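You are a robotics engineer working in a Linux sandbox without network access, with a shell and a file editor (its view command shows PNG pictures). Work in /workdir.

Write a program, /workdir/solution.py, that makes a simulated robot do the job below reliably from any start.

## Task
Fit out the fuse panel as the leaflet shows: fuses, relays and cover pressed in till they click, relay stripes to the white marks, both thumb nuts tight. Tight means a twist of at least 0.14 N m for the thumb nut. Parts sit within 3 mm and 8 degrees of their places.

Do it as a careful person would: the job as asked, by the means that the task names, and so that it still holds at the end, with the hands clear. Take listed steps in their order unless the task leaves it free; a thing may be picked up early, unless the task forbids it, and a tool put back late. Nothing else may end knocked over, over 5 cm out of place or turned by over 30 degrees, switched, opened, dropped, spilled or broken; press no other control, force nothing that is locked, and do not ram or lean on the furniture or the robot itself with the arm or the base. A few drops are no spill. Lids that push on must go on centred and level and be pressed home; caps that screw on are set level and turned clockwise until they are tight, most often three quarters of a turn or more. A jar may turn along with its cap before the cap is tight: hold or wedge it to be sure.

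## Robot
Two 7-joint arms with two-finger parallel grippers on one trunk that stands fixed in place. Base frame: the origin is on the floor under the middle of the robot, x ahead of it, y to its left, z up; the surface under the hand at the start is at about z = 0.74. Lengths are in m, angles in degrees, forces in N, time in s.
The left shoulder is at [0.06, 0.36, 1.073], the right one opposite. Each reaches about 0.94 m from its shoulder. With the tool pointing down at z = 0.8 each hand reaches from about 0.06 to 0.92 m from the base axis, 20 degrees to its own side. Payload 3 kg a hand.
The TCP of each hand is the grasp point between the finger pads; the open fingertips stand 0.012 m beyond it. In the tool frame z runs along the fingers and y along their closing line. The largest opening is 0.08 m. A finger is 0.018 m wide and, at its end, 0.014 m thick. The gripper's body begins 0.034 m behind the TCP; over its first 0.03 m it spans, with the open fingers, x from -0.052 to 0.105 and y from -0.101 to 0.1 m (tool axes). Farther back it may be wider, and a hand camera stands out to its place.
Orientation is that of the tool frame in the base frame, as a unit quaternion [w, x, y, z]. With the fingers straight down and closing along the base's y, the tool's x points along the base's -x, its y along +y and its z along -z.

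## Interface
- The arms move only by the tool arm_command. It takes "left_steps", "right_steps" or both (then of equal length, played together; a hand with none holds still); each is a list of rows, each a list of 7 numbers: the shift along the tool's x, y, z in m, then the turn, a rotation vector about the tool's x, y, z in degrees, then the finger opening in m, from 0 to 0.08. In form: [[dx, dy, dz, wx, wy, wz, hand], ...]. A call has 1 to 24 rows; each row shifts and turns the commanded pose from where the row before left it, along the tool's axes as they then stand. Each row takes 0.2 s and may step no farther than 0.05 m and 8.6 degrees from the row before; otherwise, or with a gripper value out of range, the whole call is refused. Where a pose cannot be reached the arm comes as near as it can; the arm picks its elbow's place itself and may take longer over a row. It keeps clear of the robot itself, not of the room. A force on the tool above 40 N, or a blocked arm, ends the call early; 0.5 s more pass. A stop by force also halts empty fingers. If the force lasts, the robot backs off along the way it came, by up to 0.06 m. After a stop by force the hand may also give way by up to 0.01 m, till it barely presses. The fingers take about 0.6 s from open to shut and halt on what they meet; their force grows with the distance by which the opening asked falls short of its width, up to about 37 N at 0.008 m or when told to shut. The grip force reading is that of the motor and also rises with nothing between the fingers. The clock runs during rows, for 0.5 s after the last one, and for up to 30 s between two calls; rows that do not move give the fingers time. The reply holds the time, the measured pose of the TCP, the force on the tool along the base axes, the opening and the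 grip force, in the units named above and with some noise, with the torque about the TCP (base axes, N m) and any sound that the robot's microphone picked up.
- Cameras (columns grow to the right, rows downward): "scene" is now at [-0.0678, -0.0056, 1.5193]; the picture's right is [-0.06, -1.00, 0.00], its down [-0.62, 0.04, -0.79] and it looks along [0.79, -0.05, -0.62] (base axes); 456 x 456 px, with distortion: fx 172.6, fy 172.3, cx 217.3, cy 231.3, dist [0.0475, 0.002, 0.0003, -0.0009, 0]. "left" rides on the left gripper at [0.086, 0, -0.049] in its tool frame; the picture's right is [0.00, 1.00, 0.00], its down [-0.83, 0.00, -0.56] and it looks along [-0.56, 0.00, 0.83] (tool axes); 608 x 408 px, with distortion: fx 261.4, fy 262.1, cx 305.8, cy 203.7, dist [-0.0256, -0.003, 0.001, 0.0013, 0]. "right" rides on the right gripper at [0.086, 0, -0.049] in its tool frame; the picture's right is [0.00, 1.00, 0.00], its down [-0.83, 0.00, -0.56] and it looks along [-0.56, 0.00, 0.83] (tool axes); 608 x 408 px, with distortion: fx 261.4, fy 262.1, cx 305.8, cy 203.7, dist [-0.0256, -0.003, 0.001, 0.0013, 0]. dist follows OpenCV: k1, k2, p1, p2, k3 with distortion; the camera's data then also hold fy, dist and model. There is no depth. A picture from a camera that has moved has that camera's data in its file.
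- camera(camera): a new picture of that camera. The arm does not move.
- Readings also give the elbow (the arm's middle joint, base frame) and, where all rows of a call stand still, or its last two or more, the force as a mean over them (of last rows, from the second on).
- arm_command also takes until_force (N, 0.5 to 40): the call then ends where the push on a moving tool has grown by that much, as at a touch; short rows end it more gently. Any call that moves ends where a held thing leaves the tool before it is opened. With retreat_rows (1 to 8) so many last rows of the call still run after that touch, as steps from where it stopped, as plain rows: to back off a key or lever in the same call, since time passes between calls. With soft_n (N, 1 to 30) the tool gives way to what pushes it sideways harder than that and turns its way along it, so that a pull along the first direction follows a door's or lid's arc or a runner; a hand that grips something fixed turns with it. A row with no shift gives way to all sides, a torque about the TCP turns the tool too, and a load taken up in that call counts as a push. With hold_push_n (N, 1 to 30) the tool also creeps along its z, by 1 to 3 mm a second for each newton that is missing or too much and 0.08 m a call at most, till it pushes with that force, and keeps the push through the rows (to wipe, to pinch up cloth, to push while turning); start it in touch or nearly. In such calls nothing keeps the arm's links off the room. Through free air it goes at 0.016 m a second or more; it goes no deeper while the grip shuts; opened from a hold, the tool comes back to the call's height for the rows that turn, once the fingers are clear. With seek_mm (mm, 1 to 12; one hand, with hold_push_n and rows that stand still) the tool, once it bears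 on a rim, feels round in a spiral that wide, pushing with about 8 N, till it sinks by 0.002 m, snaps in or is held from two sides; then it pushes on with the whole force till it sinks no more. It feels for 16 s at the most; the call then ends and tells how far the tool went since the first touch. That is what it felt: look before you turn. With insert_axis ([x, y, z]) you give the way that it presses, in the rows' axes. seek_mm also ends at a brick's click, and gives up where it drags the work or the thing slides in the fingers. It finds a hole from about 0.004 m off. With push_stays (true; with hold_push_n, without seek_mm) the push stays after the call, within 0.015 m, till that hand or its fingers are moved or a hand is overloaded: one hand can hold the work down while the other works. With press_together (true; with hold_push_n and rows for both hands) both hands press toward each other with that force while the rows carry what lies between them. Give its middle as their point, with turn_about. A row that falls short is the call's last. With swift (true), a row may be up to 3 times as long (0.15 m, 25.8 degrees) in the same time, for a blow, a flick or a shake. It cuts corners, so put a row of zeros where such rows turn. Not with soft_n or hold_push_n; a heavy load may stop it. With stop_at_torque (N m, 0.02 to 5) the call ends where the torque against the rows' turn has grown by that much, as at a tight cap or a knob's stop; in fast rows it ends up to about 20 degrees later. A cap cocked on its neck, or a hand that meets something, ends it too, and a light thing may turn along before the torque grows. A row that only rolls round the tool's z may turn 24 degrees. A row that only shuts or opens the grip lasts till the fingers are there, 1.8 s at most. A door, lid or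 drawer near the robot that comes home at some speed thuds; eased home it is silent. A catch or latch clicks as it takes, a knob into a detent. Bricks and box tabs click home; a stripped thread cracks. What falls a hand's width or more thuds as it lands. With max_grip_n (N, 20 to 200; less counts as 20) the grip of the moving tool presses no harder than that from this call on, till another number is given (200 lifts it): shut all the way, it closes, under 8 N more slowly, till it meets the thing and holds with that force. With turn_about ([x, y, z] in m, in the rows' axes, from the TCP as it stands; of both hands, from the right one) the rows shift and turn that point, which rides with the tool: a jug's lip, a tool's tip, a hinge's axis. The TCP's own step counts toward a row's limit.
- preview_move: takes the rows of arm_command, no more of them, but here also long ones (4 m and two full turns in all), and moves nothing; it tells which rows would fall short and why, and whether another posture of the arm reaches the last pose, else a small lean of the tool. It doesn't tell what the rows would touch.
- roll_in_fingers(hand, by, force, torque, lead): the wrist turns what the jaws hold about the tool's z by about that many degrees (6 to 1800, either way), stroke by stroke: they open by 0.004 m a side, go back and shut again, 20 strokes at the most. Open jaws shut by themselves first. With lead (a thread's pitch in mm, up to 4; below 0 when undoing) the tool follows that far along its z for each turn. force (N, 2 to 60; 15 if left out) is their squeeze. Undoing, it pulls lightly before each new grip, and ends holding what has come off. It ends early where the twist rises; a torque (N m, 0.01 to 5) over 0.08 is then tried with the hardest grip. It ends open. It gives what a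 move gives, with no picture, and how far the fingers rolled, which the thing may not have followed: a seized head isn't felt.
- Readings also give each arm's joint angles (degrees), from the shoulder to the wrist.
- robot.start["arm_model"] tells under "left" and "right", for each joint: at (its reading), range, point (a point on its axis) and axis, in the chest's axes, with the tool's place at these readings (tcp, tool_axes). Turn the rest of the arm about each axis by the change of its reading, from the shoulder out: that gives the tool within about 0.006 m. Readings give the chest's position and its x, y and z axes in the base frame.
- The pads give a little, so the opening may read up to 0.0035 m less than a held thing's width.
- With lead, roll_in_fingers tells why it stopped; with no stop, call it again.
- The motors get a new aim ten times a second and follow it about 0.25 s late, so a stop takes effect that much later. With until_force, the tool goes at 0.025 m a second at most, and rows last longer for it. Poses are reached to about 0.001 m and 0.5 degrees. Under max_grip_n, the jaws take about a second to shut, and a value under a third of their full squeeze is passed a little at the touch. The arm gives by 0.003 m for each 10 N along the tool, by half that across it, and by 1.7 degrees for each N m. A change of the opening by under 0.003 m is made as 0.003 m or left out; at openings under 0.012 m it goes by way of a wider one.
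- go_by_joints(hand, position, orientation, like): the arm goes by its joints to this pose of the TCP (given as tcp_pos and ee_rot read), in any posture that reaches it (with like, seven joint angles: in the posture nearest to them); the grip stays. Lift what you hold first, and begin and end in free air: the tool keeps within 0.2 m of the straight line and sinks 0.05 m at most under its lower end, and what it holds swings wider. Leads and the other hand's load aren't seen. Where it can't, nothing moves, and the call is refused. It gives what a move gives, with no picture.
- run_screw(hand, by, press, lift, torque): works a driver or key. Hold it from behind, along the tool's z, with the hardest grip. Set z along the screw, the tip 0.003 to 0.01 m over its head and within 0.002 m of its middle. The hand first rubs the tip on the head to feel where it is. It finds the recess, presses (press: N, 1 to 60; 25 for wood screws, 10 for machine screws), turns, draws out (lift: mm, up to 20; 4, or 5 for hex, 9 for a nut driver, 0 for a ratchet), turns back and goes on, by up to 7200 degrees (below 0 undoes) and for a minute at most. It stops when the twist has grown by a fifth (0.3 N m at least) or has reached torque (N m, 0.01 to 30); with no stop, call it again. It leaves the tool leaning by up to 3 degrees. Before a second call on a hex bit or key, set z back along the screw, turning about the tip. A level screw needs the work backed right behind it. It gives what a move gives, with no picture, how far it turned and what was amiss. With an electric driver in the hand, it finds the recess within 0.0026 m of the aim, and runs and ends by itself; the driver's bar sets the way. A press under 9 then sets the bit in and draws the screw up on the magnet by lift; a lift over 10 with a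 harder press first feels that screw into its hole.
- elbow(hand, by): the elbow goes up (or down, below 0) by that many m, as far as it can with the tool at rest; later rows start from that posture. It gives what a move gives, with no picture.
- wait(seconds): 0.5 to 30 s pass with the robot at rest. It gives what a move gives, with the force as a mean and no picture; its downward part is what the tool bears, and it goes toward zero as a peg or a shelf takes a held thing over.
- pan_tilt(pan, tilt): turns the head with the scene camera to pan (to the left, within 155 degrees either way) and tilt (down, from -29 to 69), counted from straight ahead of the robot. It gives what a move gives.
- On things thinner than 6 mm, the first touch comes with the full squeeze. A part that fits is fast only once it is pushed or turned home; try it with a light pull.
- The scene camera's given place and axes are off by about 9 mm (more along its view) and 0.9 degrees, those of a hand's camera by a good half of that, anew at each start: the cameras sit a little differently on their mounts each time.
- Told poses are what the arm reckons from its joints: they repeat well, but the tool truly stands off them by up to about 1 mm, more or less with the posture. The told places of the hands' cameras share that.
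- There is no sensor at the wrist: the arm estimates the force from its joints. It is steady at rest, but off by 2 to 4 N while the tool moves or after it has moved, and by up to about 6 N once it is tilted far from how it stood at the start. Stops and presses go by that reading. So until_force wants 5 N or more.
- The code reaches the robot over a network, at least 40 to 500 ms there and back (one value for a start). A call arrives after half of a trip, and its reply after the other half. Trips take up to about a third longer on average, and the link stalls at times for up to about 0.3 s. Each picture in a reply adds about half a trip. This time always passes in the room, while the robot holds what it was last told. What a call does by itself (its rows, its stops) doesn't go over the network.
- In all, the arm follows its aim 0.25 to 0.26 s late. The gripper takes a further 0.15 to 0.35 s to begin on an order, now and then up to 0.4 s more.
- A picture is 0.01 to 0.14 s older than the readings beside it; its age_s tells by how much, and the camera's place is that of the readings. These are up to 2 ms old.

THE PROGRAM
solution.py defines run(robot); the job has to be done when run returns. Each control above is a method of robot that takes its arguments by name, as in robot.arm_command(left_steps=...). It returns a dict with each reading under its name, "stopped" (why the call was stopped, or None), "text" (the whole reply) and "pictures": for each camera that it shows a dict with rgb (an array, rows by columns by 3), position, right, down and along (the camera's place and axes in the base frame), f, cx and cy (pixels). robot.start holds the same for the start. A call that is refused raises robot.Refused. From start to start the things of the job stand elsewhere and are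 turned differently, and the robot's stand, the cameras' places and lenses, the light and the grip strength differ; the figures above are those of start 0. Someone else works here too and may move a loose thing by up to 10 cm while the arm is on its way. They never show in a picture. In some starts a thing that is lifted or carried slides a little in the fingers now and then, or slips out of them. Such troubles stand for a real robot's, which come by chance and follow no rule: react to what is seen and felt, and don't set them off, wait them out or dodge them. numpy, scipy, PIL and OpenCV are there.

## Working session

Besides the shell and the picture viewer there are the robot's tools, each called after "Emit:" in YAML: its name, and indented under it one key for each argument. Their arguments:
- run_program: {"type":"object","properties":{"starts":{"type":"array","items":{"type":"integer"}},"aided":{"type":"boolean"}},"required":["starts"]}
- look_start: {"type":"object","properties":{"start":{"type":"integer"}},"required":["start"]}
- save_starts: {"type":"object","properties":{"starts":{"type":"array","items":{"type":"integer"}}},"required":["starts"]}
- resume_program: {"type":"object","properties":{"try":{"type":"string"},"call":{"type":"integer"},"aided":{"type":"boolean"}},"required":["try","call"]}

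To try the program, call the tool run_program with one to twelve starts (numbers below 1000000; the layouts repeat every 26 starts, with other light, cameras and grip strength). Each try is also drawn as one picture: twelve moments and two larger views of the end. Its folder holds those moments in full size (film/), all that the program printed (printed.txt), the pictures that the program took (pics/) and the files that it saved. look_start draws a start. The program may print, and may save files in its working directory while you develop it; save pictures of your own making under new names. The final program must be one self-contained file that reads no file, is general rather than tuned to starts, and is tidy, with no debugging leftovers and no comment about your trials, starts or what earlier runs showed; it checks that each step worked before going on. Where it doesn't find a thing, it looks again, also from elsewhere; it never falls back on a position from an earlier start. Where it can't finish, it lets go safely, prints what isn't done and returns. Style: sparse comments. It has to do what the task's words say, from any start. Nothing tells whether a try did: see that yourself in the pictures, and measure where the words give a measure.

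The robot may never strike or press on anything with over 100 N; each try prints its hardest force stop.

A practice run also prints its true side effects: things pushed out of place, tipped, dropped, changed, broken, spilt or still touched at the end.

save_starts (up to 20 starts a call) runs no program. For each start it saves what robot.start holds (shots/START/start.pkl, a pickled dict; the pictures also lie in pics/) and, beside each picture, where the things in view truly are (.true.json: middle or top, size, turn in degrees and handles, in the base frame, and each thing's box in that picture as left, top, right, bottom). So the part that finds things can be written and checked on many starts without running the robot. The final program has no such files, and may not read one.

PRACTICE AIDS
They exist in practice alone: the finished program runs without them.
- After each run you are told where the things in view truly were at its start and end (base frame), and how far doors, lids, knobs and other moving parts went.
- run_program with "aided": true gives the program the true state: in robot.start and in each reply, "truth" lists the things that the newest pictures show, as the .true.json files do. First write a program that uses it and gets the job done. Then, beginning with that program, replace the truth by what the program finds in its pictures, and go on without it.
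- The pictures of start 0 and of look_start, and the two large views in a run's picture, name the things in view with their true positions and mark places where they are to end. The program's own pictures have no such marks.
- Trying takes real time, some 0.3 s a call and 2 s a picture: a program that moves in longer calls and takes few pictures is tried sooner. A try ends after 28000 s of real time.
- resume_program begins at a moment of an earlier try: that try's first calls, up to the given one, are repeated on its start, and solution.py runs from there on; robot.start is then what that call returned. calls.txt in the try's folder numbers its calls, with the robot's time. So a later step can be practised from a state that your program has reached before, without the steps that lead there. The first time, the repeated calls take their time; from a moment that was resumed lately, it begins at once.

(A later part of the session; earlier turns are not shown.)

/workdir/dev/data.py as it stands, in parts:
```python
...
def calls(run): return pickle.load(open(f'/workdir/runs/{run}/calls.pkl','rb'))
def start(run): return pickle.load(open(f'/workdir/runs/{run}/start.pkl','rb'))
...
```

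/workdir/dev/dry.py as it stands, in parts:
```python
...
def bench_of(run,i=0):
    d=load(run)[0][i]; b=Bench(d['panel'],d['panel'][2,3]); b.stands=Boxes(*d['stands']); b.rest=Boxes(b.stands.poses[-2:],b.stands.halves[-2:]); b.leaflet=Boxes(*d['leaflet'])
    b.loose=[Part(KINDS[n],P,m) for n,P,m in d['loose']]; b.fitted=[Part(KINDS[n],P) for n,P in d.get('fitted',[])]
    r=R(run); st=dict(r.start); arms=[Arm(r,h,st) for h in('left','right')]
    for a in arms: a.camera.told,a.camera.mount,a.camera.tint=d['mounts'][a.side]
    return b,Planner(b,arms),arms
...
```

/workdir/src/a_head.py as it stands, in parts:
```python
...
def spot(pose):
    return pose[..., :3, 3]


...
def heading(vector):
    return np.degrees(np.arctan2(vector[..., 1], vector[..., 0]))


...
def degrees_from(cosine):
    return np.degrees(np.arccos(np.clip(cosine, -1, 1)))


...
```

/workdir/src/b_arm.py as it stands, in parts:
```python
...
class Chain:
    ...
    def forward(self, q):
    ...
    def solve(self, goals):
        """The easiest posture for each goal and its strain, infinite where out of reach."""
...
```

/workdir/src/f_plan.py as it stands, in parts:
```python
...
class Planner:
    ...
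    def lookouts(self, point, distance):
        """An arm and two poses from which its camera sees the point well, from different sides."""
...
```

Emit:
run_program:
  starts: [17,18,19,20,21,22,23,24,25]
  aided: true

```text
start 17: the program ran to its end; ended at 732 s after 396 calls; force stops 0; side effects: none; picture: runs/019_start17/film.png
truly, at the start (base frame, m): copper link middle [0.592, -0.203, 0.755], turned 1.0 degrees; green fuse middle [0.894, 0.304, 0.744], turned -157.0 degrees; yellow fuse middle [0.685, 0.229, 0.744], turned 118.0 degrees; orange fuse middle [0.452, 0.177, 0.744], turned -96.0 degrees; yellow fuse middle [0.616, 0.216, 0.745], turned 80.0 degrees; blue fuse middle [0.538, 0.073, 0.744], turned -103.0 degrees; green fuse middle [0.47, 0.073, 0.744], turned 123.0 degrees; red fuse middle [0.753, 0.196, 0.75], turned -44.0 degrees; yellow fuse middle [0.721, 0.481, 0.744], turned 77.0 degrees; black relay middle [0.543, -0.391, 0.753], turned -78.0 degrees; blue relay middle [0.459, -0.096, 0.753], turned -55.0 degrees; black relay middle [0.51, -0.255, 0.753], turned 130.0 degrees; brown relay middle [0.742, -0.146, 0.753], turned -5.0 degrees; thumb nut middle [0.695, -0.443, 0.746], turned -168.0 degrees; thumb nut middle [0.426, -0.227, 0.746], turned -122.0 degrees; fuse cover middle [0.76, 0.34, 0.76], turned -90.0 degrees
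truly, at the end (base frame, m): copper link middle [0.592, -0.203, 0.755], turned 1.0 degrees; green fuse middle [0.894, 0.304, 0.744], turned -157.0 degrees; yellow fuse middle [0.685, 0.229, 0.744], turned 118.0 degrees; orange fuse middle [0.452, 0.177, 0.744], turned -96.0 degrees; yellow fuse middle [0.616, 0.216, 0.745], turned 80.0 degrees; blue fuse middle [0.538, 0.073, 0.744], turned -103.0 degrees; green fuse middle [0.47, 0.073, 0.744], turned 123.0 degrees; red fuse middle [0.753, 0.196, 0.75], turned -44.0 degrees; yellow fuse middle [0.721, 0.481, 0.744], turned 77.0 degrees; black relay middle [0.708, 0.153, 0.778], turned -90.0 degrees; blue relay middle [0.708, 0.103, 0.778], turned -90.0 degrees; black relay middle [0.422, -0.28, 0.753], turned 124.0 degrees; brown relay middle [0.742, -0.146, 0.753], turned -5.0 degrees; thumb nut middle [0.695, -0.443, 0.746], turned -168.0 degrees; thumb nut middle [0.426, -0.227, 0.746], turned -122.0 degrees; fuse cover middle [0.76, 0.34, 0.76], turned -90.0 degrees
Not done: black relay 3, brown relay 4, green fuse 1, yellow fuse 2, orange fuse 3, yellow fuse 4, blue fuse 5, green fuse 6, red fuse 7, yellow fuse 8, main link, thumb nut 1, thumb nut 2, fuse cover
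EV lay; black relay 1@88 pick: it has moved; black relay 1@99 inspect: no free way for the arm; survey; black relay 3@254 inspect: no free way for the arm; survey; black relay 3@310 inspect: no free way for the arm; survey; black relay 3@355 inspect: no free way for the arm

start 18: the program ran to its end; ended at 1881 s after 1203 calls; force stops 0; side effects: none; picture: runs/019_start18/film.png
truly, at the start (base frame, m): copper link middle [0.6, -0.134, 0.755], turned -3.0 degrees; green fuse middle [0.48, 0.232, 0.744], turned -78.0 degrees; yellow fuse middle [0.399, 0.197, 0.744], turned 112.0 degrees; orange fuse middle [0.524, 0.451, 0.744], turned -126.0 degrees; yellow fuse middle [0.503, 0.291, 0.744], turned -60.0 degrees; blue fuse middle [0.692, 0.516, 0.744], turned 50.0 degrees; green fuse middle [0.838, 0.126, 0.744], turned 97.0 degrees; red fuse middle [0.763, 0.302, 0.744], turned 180.0 degrees; yellow fuse middle [0.643, 0.281, 0.744], turned 122.0 degrees; black relay middle [0.843, -0.153, 0.753], turned 88.0 degrees; blue relay middle [0.821, -0.053, 0.753], turned -94.0 degrees; black relay middle [0.425, -0.084, 0.753], turned -128.0 degrees; brown relay middle [0.519, 0.076, 0.753], turned 180.0 degrees; thumb nut middle [0.783, -0.261, 0.746], turned -9.0 degrees; thumb nut middle [0.843, -0.209, 0.746], turned -149.0 degrees; fuse cover middle [0.854, 0.458, 0.76], turned -58.0 degrees
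truly, at the end (base frame, m): copper link middle [0.665, -0.016, 0.77], turned -90.0 degrees; green fuse middle [0.631, 0.202, 0.779], turned -90.0 degrees; yellow fuse middle [0.631, 0.18, 0.779], turned 90.0 degrees; orange fuse middle [0.631, 0.158, 0.779], turned 90.0 degrees; yellow fuse middle [0.631, 0.136, 0.779], turned 90.0 degrees; blue fuse middle [0.631, 0.114, 0.779], turned 90.0 degrees; green fuse middle [0.631, 0.092, 0.779], turned -90.0 degrees; red fuse middle [0.631, 0.07, 0.779], turned 90.0 degrees; yellow fuse middle [0.631, 0.048, 0.779], turned -90.0 degrees; black relay middle [0.708, 0.203, 0.778], turned -90.0 degrees; blue relay middle [0.708, 0.152, 0.779], turned -90.0 degrees; black relay middle [0.708, 0.102, 0.779], turned -90.0 degrees; brown relay middle [0.708, 0.053, 0.778], turned -90.0 degrees; thumb nut middle [0.639, -0.017, 0.778], turned 156.0 degrees; thumb nut middle [0.691, -0.017, 0.778], turned 26.0 degrees; fuse cover middle [0.63, 0.118, 0.787], turned 90.0 degrees
Not done: fuse cover
EV black relay 1@61 hand_over: it slipped out of the fingers; lay; lay; lay; green fuse 6@557 hand_over: it slipped out of the fingers; lay; lay; fuse cover@1021 press_in: it did not click; survey; survey; survey

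start 19: the program ran to its end; ended at 1323 s after 928 calls; force stops 0; side effects: none; picture: runs/019_start19/film.png
truly, at the start (base frame, m): copper link middle [0.569, -0.235, 0.755], turned -12.0 degrees; green fuse middle [0.762, -0.02, 0.748], turned -160.0 degrees; yellow fuse middle [0.688, 0.187, 0.745], turned -31.0 degrees; orange fuse middle [0.606, 0.429, 0.744], turned -76.0 degrees; yellow fuse middle [0.79, 0.201, 0.744], turned 18.0 degrees; blue fuse middle [0.673, 0.413, 0.744], turned 52.0 degrees; green fuse middle [0.537, 0.166, 0.744], turned -108.0 degrees; red fuse middle [0.743, 0.443, 0.744], turned 167.0 degrees; yellow fuse middle [0.413, 0.288, 0.744], turned -45.0 degrees; black relay middle [0.493, -0.067, 0.753], turned -155.0 degrees; blue relay middle [0.849, -0.271, 0.753], turned 172.0 degrees; black relay middle [0.469, -0.38, 0.753], turned -93.0 degrees; brown relay middle [0.82, -0.351, 0.753], turned 4.0 degrees; thumb nut middle [0.794, -0.276, 0.746], turned 56.0 degrees; thumb nut middle [0.503, -0.008, 0.746], turned 150.0 degrees; fuse cover middle [0.847, 0.295, 0.76], turned 156.0 degrees
truly, at the end (base frame, m): copper link middle [0.569, -0.235, 0.755], turned -12.0 degrees; green fuse middle [0.631, -0.008, 0.779], turned 90.0 degrees; yellow fuse middle [0.631, 0.08, 0.779], turned -90.0 degrees; orange fuse middle [0.631, 0.058, 0.779], turned 90.0 degrees; yellow fuse middle [0.631, 0.036, 0.779], turned 90.0 degrees; blue fuse middle [0.631, 0.014, 0.779], turned 90.0 degrees; green fuse middle [0.631, 0.102, 0.779], turned -90.0 degrees; red fuse middle [0.631, -0.03, 0.779], turned 90.0 degrees; yellow fuse middle [0.413, 0.288, 0.744], turned -45.0 degrees; black relay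 middle [0.708, 0.003, 0.778], turned -90.0 degrees; blue relay middle [0.708, 0.053, 0.778], turned -90.0 degrees; black relay middle [0.708, 0.103, 0.778], turned -90.0 degrees; brown relay middle [0.708, -0.047, 0.778], turned -90.0 degrees; thumb nut middle [0.794, -0.276, 0.746], turned 56.0 degrees; thumb nut middle [0.503, -0.008, 0.746], turned 150.0 degrees; fuse cover middle [0.847, 0.295, 0.76], turned 156.0 degrees
Not done: yellow fuse 8, main link, thumb nut 1, thumb nut 2, fuse cover
EV lay; lay; yellow fuse 2@296 inspect: no free way for the arm; lay; yellow fuse 2@321 inspect: no free way for the arm; yellow fuse 4@435 inspect: no free way for the arm; yellow fuse 8@699 inspect: no free way for the arm; survey; yellow fuse 8@760 inspect: no free way for the arm; survey; yellow fuse 8@815 inspect: no free way for the arm; survey; yellow fuse 8@858 inspect: no free way for the arm

start 20: the program ran to its end; ended at 1449 s after 953 calls; force stops 0; side effects: none; picture: runs/019_start20/film.png
truly, at the start (base frame, m): copper link middle [0.486, -0.25, 0.755], turned -30.0 degrees; green fuse middle [0.602, 0.384, 0.744], turned -41.0 degrees; yellow fuse middle [0.765, 0.012, 0.748], turned 102.0 degrees; orange fuse middle [0.552, 0.106, 0.744], turned 136.0 degrees; yellow fuse middle [0.511, -0.079, 0.744], turned -153.0 degrees; blue fuse middle [0.689, 0.374, 0.744], turned 158.0 degrees; green fuse middle [0.517, -0.018, 0.744], turned -16.0 degrees; red fuse middle [0.827, 0.121, 0.744], turned -114.0 degrees; yellow fuse middle [0.499, 0.045, 0.744], turned 2.0 degrees; black relay middle [0.481, -0.139, 0.753], turned -147.0 degrees; blue relay middle [0.573, -0.236, 0.753], turned -98.0 degrees; black relay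 middle [0.573, -0.293, 0.753], turned 96.0 degrees; brown relay middle [0.822, -0.275, 0.753], turned -30.0 degrees; thumb nut middle [0.82, -0.149, 0.746], turned 52.0 degrees; thumb nut middle [0.74, -0.469, 0.746], turned 43.0 degrees; fuse cover middle [0.831, 0.298, 0.76], turned 60.0 degrees
truly, at the end (base frame, m): copper link middle [0.665, -0.166, 0.77], turned -90.0 degrees; green fuse middle [0.631, 0.052, 0.779], turned 90.0 degrees; yellow fuse middle [0.631, -0.102, 0.779], turned -90.0 degrees; orange fuse middle [0.631, 0.008, 0.779], turned 90.0 degrees; yellow fuse middle [0.631, -0.014, 0.779], turned -90.0 degrees; blue fuse middle [0.631, -0.036, 0.779], turned 90.0 degrees; green fuse middle [0.631, -0.058, 0.779], turned -90.0 degrees; red fuse middle [0.631, -0.08, 0.779], turned 90.0 degrees; yellow fuse middle [0.631, 0.03, 0.779], turned 90.0 degrees; black relay middle [0.708, -0.047, 0.778], turned -90.0 degrees; blue relay middle [0.708, 0.003, 0.778], turned -90.0 degrees; black relay middle [0.708, 0.053, 0.778], turned -90.0 degrees; brown relay middle [0.708, -0.097, 0.779], turned -90.0 degrees; thumb nut middle [0.639, -0.167, 0.778], turned -121.0 degrees; thumb nut middle [0.691, -0.167, 0.778], turned -153.0 degrees; fuse cover middle [0.63, -0.025, 0.781], turned 90.0 degrees
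The panel is fitted out.
EV lay; lay; lay; lay; lay

start 21: the program ran to its end; ended at 1629 s after 1040 calls; force stops 0; side effects: none; picture: runs/019_start21/film.png
truly, at the start (base frame, m): copper link middle [0.56, -0.245, 0.755], turned -18.0 degrees; green fuse middle [0.504, -0.07, 0.744], turned 164.0 degrees; yellow fuse middle [0.487, 0.295, 0.744], turned 167.0 degrees; orange fuse middle [0.717, 0.294, 0.744], turned -77.0 degrees; yellow fuse middle [0.799, 0.082, 0.747], turned 7.0 degrees; blue fuse middle [0.691, 0.191, 0.747], turned 4.0 degrees; green fuse middle [0.776, 0.017, 0.752], turned -116.0 degrees; red fuse middle [0.763, 0.188, 0.744], turned -62.0 degrees; yellow fuse middle [0.692, 0.459, 0.744], turned 112.0 degrees; black relay middle [0.57, -0.388, 0.753], turned -67.0 degrees; blue relay middle [0.8, -0.471, 0.753], turned -150.0 degrees; black relay middle [0.789, -0.214, 0.753], turned 74.0 degrees; brown relay middle [0.546, -0.147, 0.753], turned -54.0 degrees; thumb nut middle [0.783, -0.156, 0.746], turned -48.0 degrees; thumb nut middle [0.648, -0.417, 0.746], turned -167.0 degrees; fuse cover middle [0.828, 0.378, 0.76], turned -72.0 degrees
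truly, at the end (base frame, m): copper link middle [0.665, -0.116, 0.77], turned -90.0 degrees; green fuse middle [0.631, 0.102, 0.779], turned -90.0 degrees; yellow fuse middle [0.631, 0.036, 0.779], turned 90.0 degrees; orange fuse middle [0.631, 0.058, 0.779], turned 90.0 degrees; yellow fuse middle [0.631, -0.052, 0.779], turned 90.0 degrees; blue fuse middle [0.631, 0.014, 0.779], turned -90.0 degrees; green fuse middle [0.631, -0.008, 0.779], turned 90.0 degrees; red fuse middle [0.631, -0.03, 0.779], turned 90.0 degrees; yellow fuse middle [0.63, 0.08, 0.779], turned 90.0 degrees; black relay middle [0.708, 0.003, 0.778], turned -90.0 degrees; blue relay middle [0.708, 0.053, 0.778], turned -90.0 degrees; black relay middle [0.708, 0.103, 0.779], turned -90.0 degrees; brown relay middle [0.708, -0.047, 0.778], turned -90.0 degrees; thumb nut middle [0.691, -0.117, 0.778], turned 103.0 degrees; thumb nut middle [0.639, -0.117, 0.778], turned -30.0 degrees; fuse cover middle [0.63, 0.025, 0.781], turned 90.0 degrees
The panel is fitted out.
EV lay; lay; lay; yellow fuse 8@722 lay_down: it slipped out of the fingers; lay

start 22: the program ran to its end; ended at 1115 s after 685 calls; force stops 0; side effects: none; picture: runs/019_start22/film.png
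truly, at the start (base frame, m): copper link middle [0.529, -0.301, 0.755], turned -9.0 degrees; green fuse middle [0.694, 0.174, 0.763], turned 81.0 degrees; yellow fuse middle [0.463, 0.209, 0.744], turned 160.0 degrees; orange fuse middle [0.761, 0.147, 0.744], turned -22.0 degrees; yellow fuse middle [0.482, 0.266, 0.744], turned 156.0 degrees; blue fuse middle [0.547, 0.029, 0.744], turned -165.0 degrees; green fuse middle [0.54, 0.387, 0.744], turned 165.0 degrees; red fuse middle [0.495, 0.045, 0.744], turned 77.0 degrees; yellow fuse middle [0.64, 0.13, 0.744], turned 108.0 degrees; black relay middle [0.599, -0.483, 0.753], turned -61.0 degrees; blue relay middle [0.646, -0.255, 0.756], turned -167.0 degrees; black relay middle [0.386, -0.083, 0.753], turned 25.0 degrees; brown relay middle [0.821, -0.109, 0.753], turned 93.0 degrees; thumb nut middle [0.779, -0.208, 0.746], turned 67.0 degrees; thumb nut middle [0.865, -0.355, 0.746], turned -128.0 degrees; fuse cover middle [0.893, 0.214, 0.76], turned 41.0 degrees
truly, at the end (base frame, m): copper link middle [0.529, -0.301, 0.755], turned -9.0 degrees; green fuse middle [0.694, 0.174, 0.763], turned 81.0 degrees; yellow fuse middle [0.631, -0.014, 0.779], turned 90.0 degrees; orange fuse middle [0.631, 0.008, 0.779], turned -90.0 degrees; yellow fuse middle [0.631, 0.03, 0.779], turned 90.0 degrees; blue fuse middle [0.63, -0.036, 0.779], turned -90.0 degrees; green fuse middle [0.63, 0.052, 0.779], turned 90.0 degrees; red fuse middle [0.495, 0.045, 0.744], turned 77.0 degrees; yellow fuse middle [0.64, 0.13, 0.744], turned 108.0 degrees; black relay middle [0.708, 0.053, 0.778], turned -90.0 degrees; blue relay middle [0.708, 0.003, 0.778], turned -90.0 degrees; black relay middle [0.708, -0.047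, 0.778], turned -90.0 degrees; brown relay middle [0.708, -0.097, 0.778], turned -90.0 degrees; thumb nut middle [0.779, -0.208, 0.746], turned 67.0 degrees; thumb nut middle [0.865, -0.355, 0.746], turned -128.0 degrees; fuse cover middle [0.893, 0.214, 0.76], turned 41.0 degrees
Not done: green fuse 6, red fuse 7, yellow fuse 8, main link, thumb nut 1, thumb nut 2, fuse cover
EV black relay 1@52 pick: it has moved; lay; lay; survey; survey; survey

start 23: the program ran to its end; ended at 746 s after 410 calls; force stops 0; side effects: none; picture: runs/019_start23/film.png
truly, at the start (base frame, m): copper link middle [0.444, -0.146, 0.755], turned 15.0 degrees; green fuse middle [0.511, 0.095, 0.744], turned -10.0 degrees; yellow fuse middle [0.436, 0.37, 0.744], turned -134.0 degrees; orange fuse middle [0.623, 0.213, 0.745], turned 80.0 degrees; yellow fuse middle [0.791, 0.232, 0.744], turned -180.0 degrees; blue fuse middle [0.545, 0.23, 0.744], turned 137.0 degrees; green fuse middle [0.515, 0.362, 0.744], turned 47.0 degrees; red fuse middle [0.842, 0.32, 0.744], turned -34.0 degrees; yellow fuse middle [0.799, 0.138, 0.748], turned 9.0 degrees; black relay middle [0.792, -0.281, 0.753], turned 174.0 degrees; blue relay middle [0.764, -0.084, 0.753], turned 5.0 degrees; black relay middle [0.791, -0.185, 0.753], turned -105.0 degrees; brown relay middle [0.759, 0.064, 0.757], turned -161.0 degrees; thumb nut middle [0.668, -0.372, 0.746], turned 105.0 degrees; thumb nut middle [0.81, -0.015, 0.746], turned 171.0 degrees; fuse cover middle [0.759, 0.359, 0.76], turned -89.0 degrees
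truly, at the end (base frame, m): copper link middle [0.444, -0.146, 0.755], turned 15.0 degrees; green fuse middle [0.511, 0.095, 0.744], turned -10.0 degrees; yellow fuse middle [0.436, 0.37, 0.744], turned -134.0 degrees; orange fuse middle [0.623, 0.213, 0.745], turned 80.0 degrees; yellow fuse middle [0.791, 0.232, 0.744], turned -180.0 degrees; blue fuse middle [0.545, 0.23, 0.744], turned 137.0 degrees; green fuse middle [0.515, 0.362, 0.744], turned 47.0 degrees; red fuse middle [0.842, 0.32, 0.744], turned -34.0 degrees; yellow fuse middle [0.799, 0.138, 0.748], turned 9.0 degrees; black relay middle [0.708, 0.153, 0.778], turned -90.0 degrees; blue relay middle [0.708, 0.103, 0.778], turned -90.0 degrees; black relay middle [0.677, 0.134, 0.771], turned -154.0 degrees; brown relay middle [0.759, 0.064, 0.757], turned -161.0 degrees; thumb nut middle [0.668, -0.372, 0.746], turned 105.0 degrees; thumb nut middle [0.81, -0.015, 0.746], turned 171.0 degrees; fuse cover middle [0.759, 0.359, 0.76], turned -89.0 degrees
Not done: black relay 3, brown relay 4, green fuse 1, yellow fuse 2, orange fuse 3, yellow fuse 4, blue fuse 5, green fuse 6, red fuse 7, yellow fuse 8, main link, thumb nut 1, thumb nut 2, fuse cover
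EV black relay 1@56 pick: the fingers met something on their way down; lay; blue relay 2@152 offer: it slipped out of the fingers; lay; survey; survey; survey

start 24: the program ran to its end; ended at 1593 s after 980 calls; force stops 0; side effects: none; picture: runs/019_start24/film.png
truly, at the start (base frame, m): copper link middle [0.587, -0.298, 0.755], turned -7.0 degrees; green fuse middle [0.513, -0.047, 0.744], turned -84.0 degrees; yellow fuse middle [0.605, 0.402, 0.744], turned -141.0 degrees; orange fuse middle [0.404, 0.008, 0.744], turned 78.0 degrees; yellow fuse middle [0.774, 0.042, 0.749], turned -180.0 degrees; blue fuse middle [0.713, 0.144, 0.746], turned -56.0 degrees; green fuse middle [0.662, 0.121, 0.744], turned -50.0 degrees; red fuse middle [0.566, 0.107, 0.744], turned 86.0 degrees; yellow fuse middle [0.456, 0.248, 0.744], turned 77.0 degrees; black relay middle [0.825, -0.269, 0.753], turned -111.0 degrees; blue relay middle [0.477, -0.108, 0.753], turned 53.0 degrees; black relay middle [0.496, -0.203, 0.753], turned 71.0 degrees; brown relay middle [0.788, -0.033, 0.76], turned -5.0 degrees; thumb nut middle [0.492, -0.399, 0.746], turned -119.0 degrees; thumb nut middle [0.597, -0.4, 0.746], turned 125.0 degrees; fuse cover middle [0.88, 0.324, 0.76], turned -57.0 degrees
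truly, at the end (base frame, m): copper link middle [0.665, -0.166, 0.77], turned -90.0 degrees; green fuse middle [0.631, 0.052, 0.779], turned -90.0 degrees; yellow fuse middle [0.63, 0.03, 0.779], turned 90.0 degrees; orange fuse middle [0.63, 0.008, 0.779], turned 90.0 degrees; yellow fuse middle [0.63, -0.102, 0.779], turned 90.0 degrees; blue fuse middle [0.63, -0.036, 0.779], turned -90.0 degrees; green fuse middle [0.631, -0.058, 0.779], turned -90.0 degrees; red fuse middle [0.63, -0.08, 0.779], turned 90.0 degrees; yellow fuse middle [0.631, -0.014, 0.779], turned 90.0 degrees; black relay middle [0.708, -0.047, 0.778], turned -90.0 degrees; blue relay middle [0.708, 0.003, 0.778], turned -90.0 degrees; black relay middle [0.708, 0.053, 0.779], turned -90.0 degrees; brown relay middle [0.708, -0.097, 0.778], turned -90.0 degrees; thumb nut middle [0.639, -0.167, 0.778], turned 44.0 degrees; thumb nut middle [0.691, -0.167, 0.778], turned -103.0 degrees; fuse cover middle [0.63, -0.025, 0.781], turned 90.0 degrees
The panel is fitted out.
EV lay; lay; lay; lay; lay; red fuse 7@583 pick: it has moved; lay

start 25: the program ran to its end; ended at 1835 s after 1121 calls; force stops 2, the hardest at 52 N; side effects: none; picture: runs/019_start25/film.png
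truly, at the start (base frame, m): copper link middle [0.59, -0.244, 0.755], turned -15.0 degrees; green fuse middle [0.705, 0.243, 0.745], turned -105.0 degrees; yellow fuse middle [0.594, 0.21, 0.747], turned 90.0 degrees; orange fuse middle [0.622, 0.498, 0.744], turned 124.0 degrees; yellow fuse middle [0.568, 0.123, 0.744], turned -77.0 degrees; blue fuse middle [0.499, 0.194, 0.744], turned 149.0 degrees; green fuse middle [0.476, 0.113, 0.744], turned -145.0 degrees; red fuse middle [0.575, 0.411, 0.746], turned 172.0 degrees; yellow fuse middle [0.476, 0.306, 0.744], turned 11.0 degrees; black relay middle [0.901, -0.23, 0.753], turned -152.0 degrees; blue relay middle [0.826, -0.009, 0.753], turned -37.0 degrees; black relay middle [0.517, -0.125, 0.753], turned 73.0 degrees; brown relay middle [0.596, -0.147, 0.753], turned -1.0 degrees; thumb nut middle [0.546, 0.03, 0.746], turned 147.0 degrees; thumb nut middle [0.671, -0.131, 0.746], turned -134.0 degrees; fuse cover middle [0.809, 0.373, 0.76], turned -80.0 degrees
truly, at the end (base frame, m): copper link middle [0.665, -0.066, 0.77], turned -90.0 degrees; green fuse middle [0.63, 0.042, 0.779], turned 90.0 degrees; yellow fuse middle [0.631, 0.086, 0.779], turned 90.0 degrees; orange fuse middle [0.63, 0.108, 0.779], turned 90.0 degrees; yellow fuse middle [0.631, -0.002, 0.779], turned -90.0 degrees; blue fuse middle [0.631, 0.064, 0.779], turned 90.0 degrees; green fuse middle [0.631, 0.152, 0.779], turned 90.0 degrees; red fuse middle [0.63, 0.02, 0.779], turned 90.0 degrees; yellow fuse middle [0.63, 0.13, 0.779], turned 90.0 degrees; black relay middle [0.708, 0.053, 0.778], turned -90.0 degrees; blue relay middle [0.708, 0.103, 0.778], turned -90.0 degrees; black relay middle [0.708, 0.153,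 0.778], turned -90.0 degrees; brown relay middle [0.708, 0.003, 0.778], turned -90.0 degrees; thumb nut middle [0.639, -0.067, 0.778], turned -159.0 degrees; thumb nut middle [0.691, -0.067, 0.778], turned -29.0 degrees; fuse cover middle [0.63, 0.075, 0.781], turned -90.0 degrees
The panel is fitted out.
EV lay; blue relay 2@131 pick: it slipped out of the fingers; lay; blue relay 2@172 pick: it has moved; brown relay 4@284 hand_over: it slipped out of the fingers; lay; lay; lay; fuse cover@1000 press_in: it did not click; fuse cover@1061 offer: it did not go onto its seat; lay
```

```bash
cd /workdir; ls runs | tail -9; for s in 17 18 19 20 21 22 23 24 25; do tail -1 runs/019_start$s/trace.txt; done; grep -n "no free way" -B7 runs/019_start17/trace.txt | cut -c1-250 | head -24;  grep -n "no free way" -B3 runs/019_start19/trace.txt | cut -c1-250 | head -20
```

```text
019_start17
019_start18
019_start19
019_start20
019_start21
019_start22
019_start23
019_start24
019_start25
[364] real 858 cpu 111
[1194] real 1991 cpu 102
[867] real 1481 cpu 99
[937] real 1676 cpu 84
[1035] real 1902 cpu 107
[682] real 1242 cpu 110
[410] real 991 cpu 126
[970] real 1789 cpu 97
[1104] real 2014 cpu 106
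142-[97] REFUSED go_by_joints it found no way there; nothing moved
143-[97] REFUSED go_by_joints it found no way there; nothing moved
144-[97] REFUSED go_by_joints it found no way there; nothing moved
145-[98]   go_by_ l 0   t 212.5 [0.4201, 0.42, 1.0196] F [-0.9, -1.3, -2.2] Mz 0.09 w 0.0462 q [-5, -29, -4, 155, -3, 54, -7] like [-5, -29, -4, 156, -2, 53, -8] 
146-[98] REFUSED go_by_joints it found no way there; nothing moved
147-[99]   go_by_ l 0   t 214.0 [0.4201, 0.42, 1.0196] F [-0.9, -1.3, -2.1] Mz 0.08 w 0.0462 q [-5, -29, -4, 155, -3, 54, -7] like [-5, -29, -4, 156, -2, 53, -8] 
148-[99] REFUSED go_by_joints it found no way there; nothing moved
149:[99] !! SETBACK in inspect <black relay m1.08 [513.2, -258.6, 752.9] z[-0.63, 0.77, -0.0] x[0.0, 0.0, -1.0] w0.0> : no free way for the arm
--
362-[252] REFUSED go_by_joints it found no way there; nothing moved
363-[252] REFUSED go_by_joints it found no way there; nothing moved
364-[252] REFUSED go_by_joints it found no way there; nothing moved
365-[253]   go_by_ l 0   t 509.7 [0.4198, 0.42, 1.0198] F [0.0, -0.1, 0.1] Mz -0.05 w 0.0799 q [-5, -29, -4, 156, -3, 53, -8] like [-5, -29, -4, 156, -2, 53, -8] 
366-[253] REFUSED go_by_joints it found no way there; nothing moved
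367-[254]   go_by_ l 0   t 511.2 [0.4198, 0.42, 1.0198] F [0.0, -0.2, 0.2] Mz -0.05 w 0.0799 q [-5, -29, -4, 156, -3, 53, -8] like [-5, -29, -4, 156, -2, 53, -8] 
368-[254] REFUSED go_by_joints it found no way there; nothing moved
369:[254] !! SETBACK in inspect <black relay m1.09 [425.0, -284.6, 752.7] z[-0.57, 0.82, 0.0] x[-0.0, 0.0, -1.0] w0.0> : no free way for the arm
--
443-[308] REFUSED go_by_joints it found no way there; nothing moved
444-[308] REFUSED go_by_joints it found no way there; nothing moved
445-[308] REFUSED go_by_joints it found no way there; nothing moved
446-[309]   go_by_ l 0   t 620.8 [0.42, 0.4199, 1.0202] F [-0.7, -1.6, -0.4] Mz 0.07 w 0.0799 q [-5, -29, -4, 156, -3, 53, -7] like [-5, -29, -4, 156, -2, 53, -8] 
447-[309] REFUSED go_by_joints it found no way there; nothing moved
448-[310]   go_by_ l 0   t 622.3 [0.4199, 0.4199, 1.0202] F [-0.7, -1.6, -0.4] Mz 0.06 w 0.0799 q [-5, -29, -4, 156, -3, 53, -7] like [-5, -29, -4, 156, -2, 53, -8] 
424-[295] REFUSED go_by_joints it found no way there; nothing moved
425-[296]   go_by_ r 0   t 490.0 [0.4204, -0.42, 1.0203] F [1.6, -1.6, -1.1] Mz -0.09 w 0.0439 q [-5, -29, -4, 156, -2, 53, -8] like [-5, -29, -4, 155, -2, 53, -8] 
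426-[296] REFUSED go_by_joints it found no way there; nothing moved
427:[296] !! SETBACK in inspect <yellow fuse m1.21 [409.3, 293.3, 743.7] z[0.69, -0.72, -0.0] x[-0.0, 0.0, -1.0] w0.0> : no free way for the arm
--
467-[320] REFUSED go_by_joints it found no way there; nothing moved
468-[321]   go_by_ r 0   t 533.3 [0.4204, -0.42, 1.0203] F [-0.3, 1.1, -0.8] Mz -0.19 w 0.0439 q [-5, -29, -4, 156, -2, 53, -8] like [-5, -29, -4, 155, -2, 53, -8] 
469-[321] REFUSED go_by_joints it found no way there; nothing moved
470:[321] !! SETBACK in inspect <yellow fuse m1.21 [409.3, 293.3, 743.7] z[0.69, -0.72, -0.0] x[-0.0, 0.0, -1.0] w0.0> : no free way for the arm
--
640-[434] REFUSED go_by_joints it found no way there; nothing moved
641-[435]   go_by_ r 0   t 701.0 [0.4203, -0.4201, 1.0202] F [-0.3, 0.5, 0.5] Mz -0.07 w 0.0796 q [-5, -29, -5, 155, -3, 54, -7] like [-5, -29, -4, 155, -2, 53, -8] 
642-[435] REFUSED go_by_joints it found no way there; nothing moved
643:[435] !! SETBACK in inspect <yellow fuse m1.21 [409.3, 293.3, 743.7] z[0.69, -0.72, -0.0] x[-0.0, 0.0, -1.0] w0.0> : no free way for the arm
--
1009-[698] REFUSED go_by_joints it found no way there; nothing moved
1010-[699]   go_by_ r 0   t 1062.6 [0.4205, -0.4204, 1.02] F [0.0, 0.0, -0.1] Mz -0.06 w 0.0799 q [-4, -29, -6, 155, -3, 54, -7] like [-5, -29, -4, 155, -2, 53, -8] 
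1011-[699] REFUSED go_by_joints it found no way there; nothing moved
1012:[699] !! SETBACK in inspect <yellow fuse m1.21 [409.3, 293.3, 743.7] z[0.69, -0.72, -0.0] x[-0.0, 0.0, -1.0] w0.0> : no free way for the arm
--
```

```bash
cd /workdir/dev; cat > t1.py <<'E'
from dry import *
for run,pt in (('019_start17',(.5132,-.2586,.7529)),('019_start17',(.425,-.2846,.7527)),('019_start19',(.4093,.2933,.7437))):
    b,pl,arms=bench_of(run,0)
    arm,poses=pl.lookouts(np.array(pt),.175)
    q,s=arm.chain.solve(poses)
    for P,qq,ss in zip(poses,q,s):
        _,ax,pts=arm.chain.forward(qq[None])
        print(run,arm.side,np.round(spot(P),3),round(heading(-P[:3,0])),round(degrees_from(-P[2,2])),np.round(np.degrees(qq)),round(ss,2),'elbow',np.round(pts[0,3],2),'wrist',np.round(pts[0,5],2))
# all successful go_by_joints: extreme cross-body
rows=[]
import glob
for r in glob.glob('/workdir/runs/019_start*'):
    for c in calls(r.split('/')[-1]):
        if c['call']=='go_by_joints':
            h=c['args']['hand']; sg=1 if h=='left' else -1; p=c['args']['position']; rows.append((p[1]*sg,p[0],p[2],c[h+'_elbow'][0],c[h+'_elbow'][1]*sg,*c[h+'_joint angles']))
rows=np.array(sorted(rows)); np.set_printoptions(precision=2,suppress=True,linewidth=160); print(rows[:25:2]); print(rows[:,5].max(), start('019_start17')['arm_model']['left']['range'])
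E
python3 t1.py; cd ..; sed -n 128,143p runs/019_start17/trace.txt | cut -c1-220
```

```text
019_start17 right [ 0.51 -0.25  0.85] 0 0 [ 13.  10.   1. 145.  -0.  25.  13.] 0.05 elbow [ 0.19 -0.33  1.37] wrist [ 0.42 -0.27  1.06]
019_start17 right [ 0.51 -0.27  0.85] 120 0 [  11.   10.    1.  145.   -0.   25. -108.] 0.04 elbow [ 0.19 -0.33  1.37] wrist [ 0.43 -0.28  1.06]
019_start17 left [ 0.42 -0.27  0.85] -60 0 [54. 47.  8. 81. -7. 52.  4.] 0.22 elbow [0.22 0.12 1.23] wrist [ 0.38 -0.19  1.06]
019_start17 left [ 0.45 -0.27  0.85] -150 12 [ 48.  51.  10.  75.   5.  55. -98.] 0.18 elbow [0.25 0.13 1.21] wrist [ 0.44 -0.18  1.05]
019_start19 right [0.4  0.28 0.83] 60 0 [56. 50.  8. 80. -8. 51.  6.] 0.23 elbow [ 0.22 -0.11  1.21] wrist [0.37 0.2  1.03]
019_start19 right [0.43 0.28 0.82] 150 12 [ 50.  53.  10.  76.   5.  52. -97.] 0.2 elbow [ 0.24 -0.12  1.2 ] wrist [0.42 0.19 1.03]
[[  -0.29    0.48    0.84    0.24    0.1    53.6    59.2     5.5    60.1    -5.4    61.     29.1 ]
 [  -0.27    0.42    0.82    0.24    0.13   48.3    47.6    12.4    87.9     2.1    39.9   -65.2 ]
 [  -0.24    0.45    0.84    0.23    0.13   50.8    45.6     7.7    86.1    -7.2    49.     31.1 ]
 [  -0.22    0.47    0.83    0.25    0.16   42.9    43.8    12.     92.4     3.9    40.3   -71.8 ]
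 [  -0.17    0.39    0.85    0.21    0.17   48.5    32.1     9.9   109.5    -8.3    39.      3.3 ]
 [  -0.16    0.54    0.8     0.27    0.16   42.1    48.7     6.8    86.9    -7.4    44.8   -19.9 ]
 [  -0.15    0.63    0.88    0.29    0.18   35.6    49.1     7.3    74.5     0.8    51.2   -50.6 ]
 [  -0.14    0.38    0.84    0.2     0.2    46.8    26.3     9.5   124.9   -11.     17.4     5.  ]
 [  -0.14    0.63    0.88    0.29    0.19   35.1    47.1     6.5    77.8     1.7    50.3   -51.6 ]
 [  -0.12    0.46    0.82    0.23    0.18   42.8    34.4     7.5   109.8    -7.1    36.5  -125.  ]
 [  -0.11    0.46    0.84    0.22    0.2    42.1    30.8     8.1   112.3    -6.7    37.2    -5.6 ]
 [  -0.11    0.66    0.96    0.26    0.18   42.9    40.8     0.9    78.5   -35.7    56.9   -87.5 ]
 [  -0.11    0.66    0.96    0.26    0.18   42.7    41.1     1.2    78.    -35.7    57.4   -87.9 ]]
59.2 [[-164.0, 164.0], [-99.0, 99.0], [-164.0, 164.0], [6.0, 174.0], [-164.0, 164.0], [-33.0, 179.0], [-209.0, 119.0]]
[88] >> stand_down 
[89]   go_by_ r 0   t 193.5 [0.4197, -0.4201, 1.0197] F [1.4, 1.7, 1.1] Mz -0.1 w 0.04 q [-5, -29, -4, 156, -2, 54, -7] like [-5, -29, -4, 155, -2, 53, -7] 
[89] >> fit black relay 1
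[89] >> inspect <black relay m1.08 [513.2, -258.6, 752.9] z[-0.63, 0.77, -0.0] x[0.0, 0.0, -1.0] w0.0>
[90]   go_by_ r 0   t 195.8 [0.5062, -0.2541, 0.8518] F [0.1, 1.4, 1.5] Mz -0.09 w 0.04 q [12, 9, 1, 145, -1, 25, 14] like [13, 10, 1, 145, 0, 25, 13] 
[91]   arm_co r 1 0.08  t 197.3 [0.5067, -0.2545, 0.8508] F [0.2, 1.8, 0.6] Mz -0.11 w 0.0799 q [12, 10, 1, 145, -1, 25, 14]  
[92]   arm_co r 1 0.08  t 198.4 [0.5067, -0.2545, 0.8508] F [0.2, 1.8, 0.6] Mz -0.11 w 0.0799 q [12, 10, 1, 145, -1, 25, 14]  
[93]   picture 20 right
[94]   go_by_ r 0   t 202.9 [0.5129, -0.2664, 0.8516] F [-0.1, 1.9, 0.8] Mz 0.0 w 0.0799 q [6, 10, 5, 145, -2, 25, -107] like [11, 10, 1, 145, 0, 25, -108] 
[95]   arm_co r 1 0.08  t 204.0 [0.513, -0.2665, 0.8516] F [-0.1, 1.8, 0.8] Mz 0.01 w 0.0799 q [6, 10, 5, 145, -2, 25, -107]  
[96]   picture 21 right
[97]   go_by_ r 0   t 209.3 [0.4199, -0.4201, 1.0199] F [1.2, 2.3, 1.0] Mz 0.03 w 0.0799 q [-6, -29, -4, 156, -2, 53, -8] like [-5, -29, -4, 155, -2, 53, -7] 
[97] REFUSED go_by_joints it found no way there; nothing moved
[97] REFUSED go_by_joints it found no way there; nothing moved
[97] REFUSED go_by_joints it found no way there; nothing moved
[97] REFUSED go_by_joints it found no way there; nothing moved
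```

```bash
cd /workdir; for s in 18 25; do echo == $s; awk '/>> fit fuse cover/{f=1} f' runs/019_start$s/trace.txt | grep -v "picture\|go_by\|arm_co . [0-9]* [0-9.]*  t" | sed "s/; 's line.*//; s/ q \[[^]]*\]//" | cut -c1-235 | head -42; done
```

```text
== 18
[968] >> fit fuse cover
[968] >> inspect <fuse cover m0.80 [853.8, 457.0, 760.4] z[0.0, -0.0, -1.0] x[0.54, -0.84, 0.0] w0.0>
[975] << inspect  = <fuse cover m0.60 [854.3, 458.0, 760.4] z[0.0, 0.0, -1.0] x[0.53, -0.85, -0.0] w0.0>
[975] >> pick <fuse cover m0.60 [854.3, 458.0, 760.4] z[0.0, 0.0, -1.0] x[0.53, -0.85, -0.0] w0.0> fuse cover
[975]    grasp G(s3.4 left T([853.6, 459.2, 768.3] yaw122 tilt10) open59 <fuse cover m0.00 [-0.0, 0.0, 8.0] z[-0.17, -0.0, 0.98] x[0.98, 0.0, 0.17] w45.0>)
[979] << follow <fuse cover m0.60 [854.3, 458.0, 760.4] z[0.0, 0.0, -1.0] x[0.53, -0.85, -0.0] w0.0> = <fuse cover m0.92 [853.8, 456.3, 760.1] z[0.0, 0.0, -1.0] x[0.53, -0.85, 0.0] w0.0>
[981]   arm_co l 7 0.05899999999999999 {'until_force': 8} t 1567.0 [0.8528, 0.4577, 0.7675] F [-0.7, 1.7, -0.9] Mz 0.01 w 0.0589  
[983]   arm_co l 1 0.0 {'max_grip_n': 200} t 1569.7 [0.8529, 0.4568, 0.7675] F [-1.2, 0.9, -1.0] Mz 0.03 w 0.0454  
[984]   arm_co l 4 0.0 {'until_force': 25} t 1571.1 [0.8526, 0.4567, 0.7818] F [0.7, -0.8, -3.3] Mz -0.12 w 0.0454  
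[985] << pick  = left
[985] >> press_in left fuse cover
[985] >> offer left fuse cover 0.0090
[989] << find_held <fuse cover m0.00 [-0.5, 0.0, 7.3] z[-0.17, -0.0, 0.98] x[0.98, 0.0, 0.17] w46.4> = <fuse cover m0.33 [5.4, -0.1, 8.2] z[-0.18, 0.0, 0.98] x[0.98, -0.0, 0.18] w46.4>
[989] << panel_offset T([630.2, 125.1, 740.4] yaw180 tilt180) = [0.0, 0.0, 0.0]
[992]   arm_co l 14 0.0 {'until_force': 7} t 1583.7 [0.6313, 0.118, 0.8015] F [0.3, -0.2, -1.2] Mz 0.28 w 0.0454  stopped in row 11 (left hand): FORCE
[996] << find_held <fuse cover m0.33 [5.4, -0.1, 8.2] z[-0.18, 0.0, 0.98] x[0.98, -0.0, 0.18] w46.4> = <fuse cover m0.42 [5.4, -0.1, 8.3] z[-0.18, 0.0, 0.98] x[0.98, 0.0, 0.18] w46.4>
[996] << panel_offset T([630.2, 125.1, 740.4] yaw180 tilt180) = [0.0, 0.0, 0.0]
[999]   arm_co l 14 0.0 {'until_force': 7} t 1591.6 [0.6313, 0.1183, 0.8014] F [2.4, -1.4, -1.8] Mz 0.28 w 0.0454  stopped in row 12 (left hand): FORCE
[1003] << find_held <fuse cover m0.42 [5.4, -0.1, 8.3] z[-0.18, 0.0, 0.98] x[0.98, 0.0, 0.18] w46.4> = <fuse cover m0.45 [5.4, -0.1, 8.3] z[-0.18, 0.0, 0.98] x[0.98, 0.0, 0.18] w46.4>
[1003] << panel_offset T([630.2, 125.1, 740.4] yaw180 tilt180) = [0.0, 0.0, 0.0]
[1006]   arm_co l 14 0.0 {'until_force': 7} t 1599.8 [0.632, 0.1182, 0.8014] F [2.9, -1.4, -0.1] Mz 0.13 w 0.0454  stopped in row 11 (left hand): FORCE
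[1010] << find_held <fuse cover m0.45 [5.4, -0.1, 8.3] z[-0.18, 0.0, 0.98] x[0.98, 0.0, 0.18] w46.4> = <fuse cover m0.47 [5.4, -0.1, 8.3] z[-0.18, 0.0, 0.98] x[0.98, 0.0, 0.18] w46.4>
[1010] << panel_offset T([630.2, 125.1, 740.4] yaw180 tilt180) = [0.0, 0.0, 0.0]
[1013]   arm_co l 14 0.0 {'until_force': 7} t 1608.5 [0.6295, 0.118, 0.7944] F [0.6, 1.6, -2.1] Mz 0.14 w 0.0454  stopped in row 14 (left hand): FORCE
[1014]   arm_co l 13 0.0 {'until_force': 24} t 1610.6 [0.6298, 0.1176, 0.7942] F [2.0, 0.4, -1.9] Mz 0.2 w 0.0454  stopped in row 7 (left hand): FORCE
[1015]   arm_co l 16 0.0 {'until_force': 34} t 1613.0 [0.6303, 0.118, 0.7939] F [1.5, 1.5, -0.8] Mz 0.16 w 0.0454  stopped in row 9 (left hand): FORCE
[1017] >> prod left fuse cover 34
[1020]   arm_co l 16 0.0 {'until_force': 34} t 1621.3 [0.6329, 0.1245, 0.8206] F [-2.6, 0.9, -0.1] Mz 0.16 w 0.0  stopped in row 11 (left hand): FORCE
[1021] << prod  = False
[1021] !! SETBACK in press_in left fuse cover : it did not click
[1021] >> stand_down 
[1022] >> fit fuse cover
[1022] >> inspect <fuse cover m0.65 [630.2, 124.8, 786.8] z[0.0, 0.0, -1.0] x[0.0, 1.0, 0.0] w0.0>
[1029] >> survey 
[1088]    stock
[1088] >> survey 
[1142]    stock
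[1142] >> survey 
[1184]    stock
[1184] >> stand_down 
[1194] real 1991 cpu 102
== 25
[967] >> fit fuse cover
[967] >> inspect <fuse cover m1.13 [808.4, 374.1, 759.2] z[-0.0, 0.0, -1.0] x[0.17, -0.99, -0.0] w0.0>
[975] << inspect  = <fuse cover m1.15 [808.1, 374.7, 759.3] z[0.0, -0.0, -1.0] x[0.17, -0.99, 0.0] w0.0>
[975] >> pick <fuse cover m1.15 [808.1, 374.7, 759.3] z[0.0, -0.0, -1.0] x[0.17, -0.99, 0.0] w0.0> fuse cover
[975]    grasp G(s3.8 left T([808.1, 374.7, 767.3] yaw-80 tilt0) open59 <fuse cover m0.00 [0.0, 0.0, 8.0] z[-0.0, 0.0, 1.0] x[-1.0, 0.0, -0.0] w45.0>)
[979] << follow <fuse cover m1.15 [808.1, 374.7, 759.3] z[0.0, -0.0, -1.0] x[0.17, -0.99, 0.0] w0.0> = <fuse cover m0.84 [808.3, 375.5, 759.0] z[0.01, 0.0, -1.0] x[0.17, -0.98, -0.0] w0.0>
[981]   arm_co l 7 0.059 {'until_force': 8} t 1654.5 [0.8085, 0.376, 0.7664] F [-1.6, 1.2, 1.1] Mz -0.13 w 0.0595  
[983]   arm_co l 1 0.0 {'max_grip_n': 200} t 1657.2 [0.8082, 0.3754, 0.767] F [-1.6, 2.2, 0.6] Mz -0.09 w 0.0454  
[984]   arm_co l 4 0.0 {'until_force': 25} t 1658.7 [0.8082, 0.3755, 0.781] F [-0.7, 0.5, -2.7] Mz 0.02 w 0.0454  
[985] << pick  = left
[985] >> press_in left fuse cover
[985] >> offer left fuse cover 0.0090
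[989] << find_held <fuse cover m0.00 [-0.0, 0.0, 7.8] z[-0.0, 0.0, 1.0] x[-1.0, 0.0, -0.0] w46.4> = <fuse cover m0.33 [4.7, 0.2, 8.8] z[0.0, -0.0, 1.0] x[-1.0, -0.0, 0.0] w46.4>
[989] << panel_offset T([629.4, 76.0, 739.4] yaw-180 tilt180) = [0.0, 0.0, 0.0]
[992]   arm_co l 14 0.0 {'until_force': 7} t 1669.5 [0.6306, 0.0712, 0.7945] F [-1.3, 0.2, 0.8] Mz 0.02 w 0.0454  stopped in row 14 (left hand): FORCE
[993]   arm_co l 13 0.0 {'until_force': 24} t 1671.5 [0.6303, 0.0713, 0.7936] F [-0.7, 0.6, -1.1] Mz -0.02 w 0.0454  stopped in row 7 (left hand): the force on the tool passed its limit at 52 N (the readings are from after the stop); t
[994]   arm_co l 16 0.0 {'until_force': 34} t 1674.1 [0.6307, 0.0701, 0.7927] F [-0.1, 0.5, 0.2] Mz -0.05 w 0.0454  stopped in row 9 (left hand): FORCE
[996] >> prod left fuse cover 34
[999]   arm_co l 16 0.0 {'until_force': 34} t 1681.8 [0.6302, 0.0761, 0.8196] F [-1.6, 1.5, 5.0] Mz -0.05 w 0.0  stopped in row 10 (left hand): FORCE
[1000] << prod  = False
[1000] !! SETBACK in press_in left fuse cover : it did not click
[1000] >> stand_down 
[1001] >> fit fuse cover
[1001] >> inspect <fuse cover m0.65 [630.9, 74.8, 783.9] z[-0.0, 0.0, -1.0] x[-0.0, -1.0, -0.0] w0.0>
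[1008] << inspect  = <fuse cover m0.75 [631.9, 80.7, 789.0] z[0.12, 0.03, -0.99] x[-0.0, -1.0, -0.03] w0.0>
[1008] >> pick <fuse cover m0.75 [631.9, 80.7, 789.0] z[0.12, 0.03, -0.99] x[-0.0, -1.0, -0.03] w0.0> fuse cover
[1008]    grasp G(s3.6 left T([630.5, 80.4, 800.3] yaw-90 tilt7) open59 <fuse cover m0.00 [-0.1, 0.0, 11.3] z[0.0, -0.0, 1.0] x[-1.0, 0.0, 0.0] w45.0>)
[1013] << follow <fuse cover m0.75 [631.9, 80.7, 789.0] z[0.12, 0.03, -0.99] x[-0.0, -1.0, -0.03] w0.0> = <fuse cover m0.33 [631.5, 79.3, 788.6] z[0.14, 0.05, -0.99] x[0.0, -1.0, -0.05] w0.0>
[1015]   arm_co l 7 0.059000000000000205 {'until_force': 8} t 1711.8 [0.6297, 0.0803, 0.7991] F [-1.8, 0.9, 0.3] Mz 0.02 w 0.0593  
[1017]   arm_co l 1 0.0 {'max_grip_n': 200} t 1714.4 [0.6299, 0.0789, 0.8002] F [-2.1, 1.2, -0.3] Mz -0.02 w 0.0465  
[1018]   arm_co l 4 0.0 {'until_force': 25} t 1715.9 [0.63, 0.0789, 0.8137] F [-1.6, 1.3, -2.9] Mz 0.01 w 0.0465  
[1019] << pick  = left
[1019] >> press_in left fuse cover
[1019] >> offer left fuse cover 0.0090
[1022] << find_held <fuse cover m0.00 [0.0, 0.0, 11.8] z[0.0, -0.0, 1.0] x[-1.0, 0.0, 0.0] w47.5> = <fuse cover m0.25 [0.0, 0.0, 12.2] z[0.01, 0.0, 1.0] x[-1.0, -0.01, 0.01] w47.5>
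[1022] << panel_offset T([629.4, 76.0, 739.4] yaw-180 tilt180) = [0.0, 0.0, 0.0]
[1025]   arm_co l 14 0.0 {'until_force': 7} t 1722.9 [0.6296, 0.0757, 0.8217] F [-1.0, -0.1, -0.1] Mz -0.11 w 0.0462  stopped in row 6 (left hand): FORCE
[1029] << find_held <fuse cover m0.25 [0.0, 0.0, 12.2] z[0.01, 0.0, 1.0] x[-1.0, -0.01, 0.01] w47.5> = <fuse cover m0.30 [0.6, -0.1, 13.8] z[0.13, 0.0, 0.99] x[-0.99, 0.01, 0.13] w47.5>
[1029] << panel_offset T([629.4, 76.0, 739.4] yaw-180 tilt180) = [0.0, 0.0, 0.0]
[1032]   arm_co l 14 0.0 {'until_force': 7} t 1731.5 [0.629, 0.0765, 0.8082] F [-1.7, 1.7, 1.5] Mz 0.04 w 0.046  stopped in row 11 (left hand): FORCE
[1036] << find_held <fuse cover m0.30 [0.6, -0.1, 13.8] z[0.13, 0.0, 0.99] x[-0.99, 0.01, 0.13] w47.5> = <fuse cover m0.41 [0.6, -0.2, 13.8] z[0.12, 0.0, 0.99] x[-0.99, 0.01, 0.12] w47.5>
[1036] << panel_offset T([629.4, 76.0, 739.4] yaw-180 tilt180) = [0.0, 0.0, 0.0]
```

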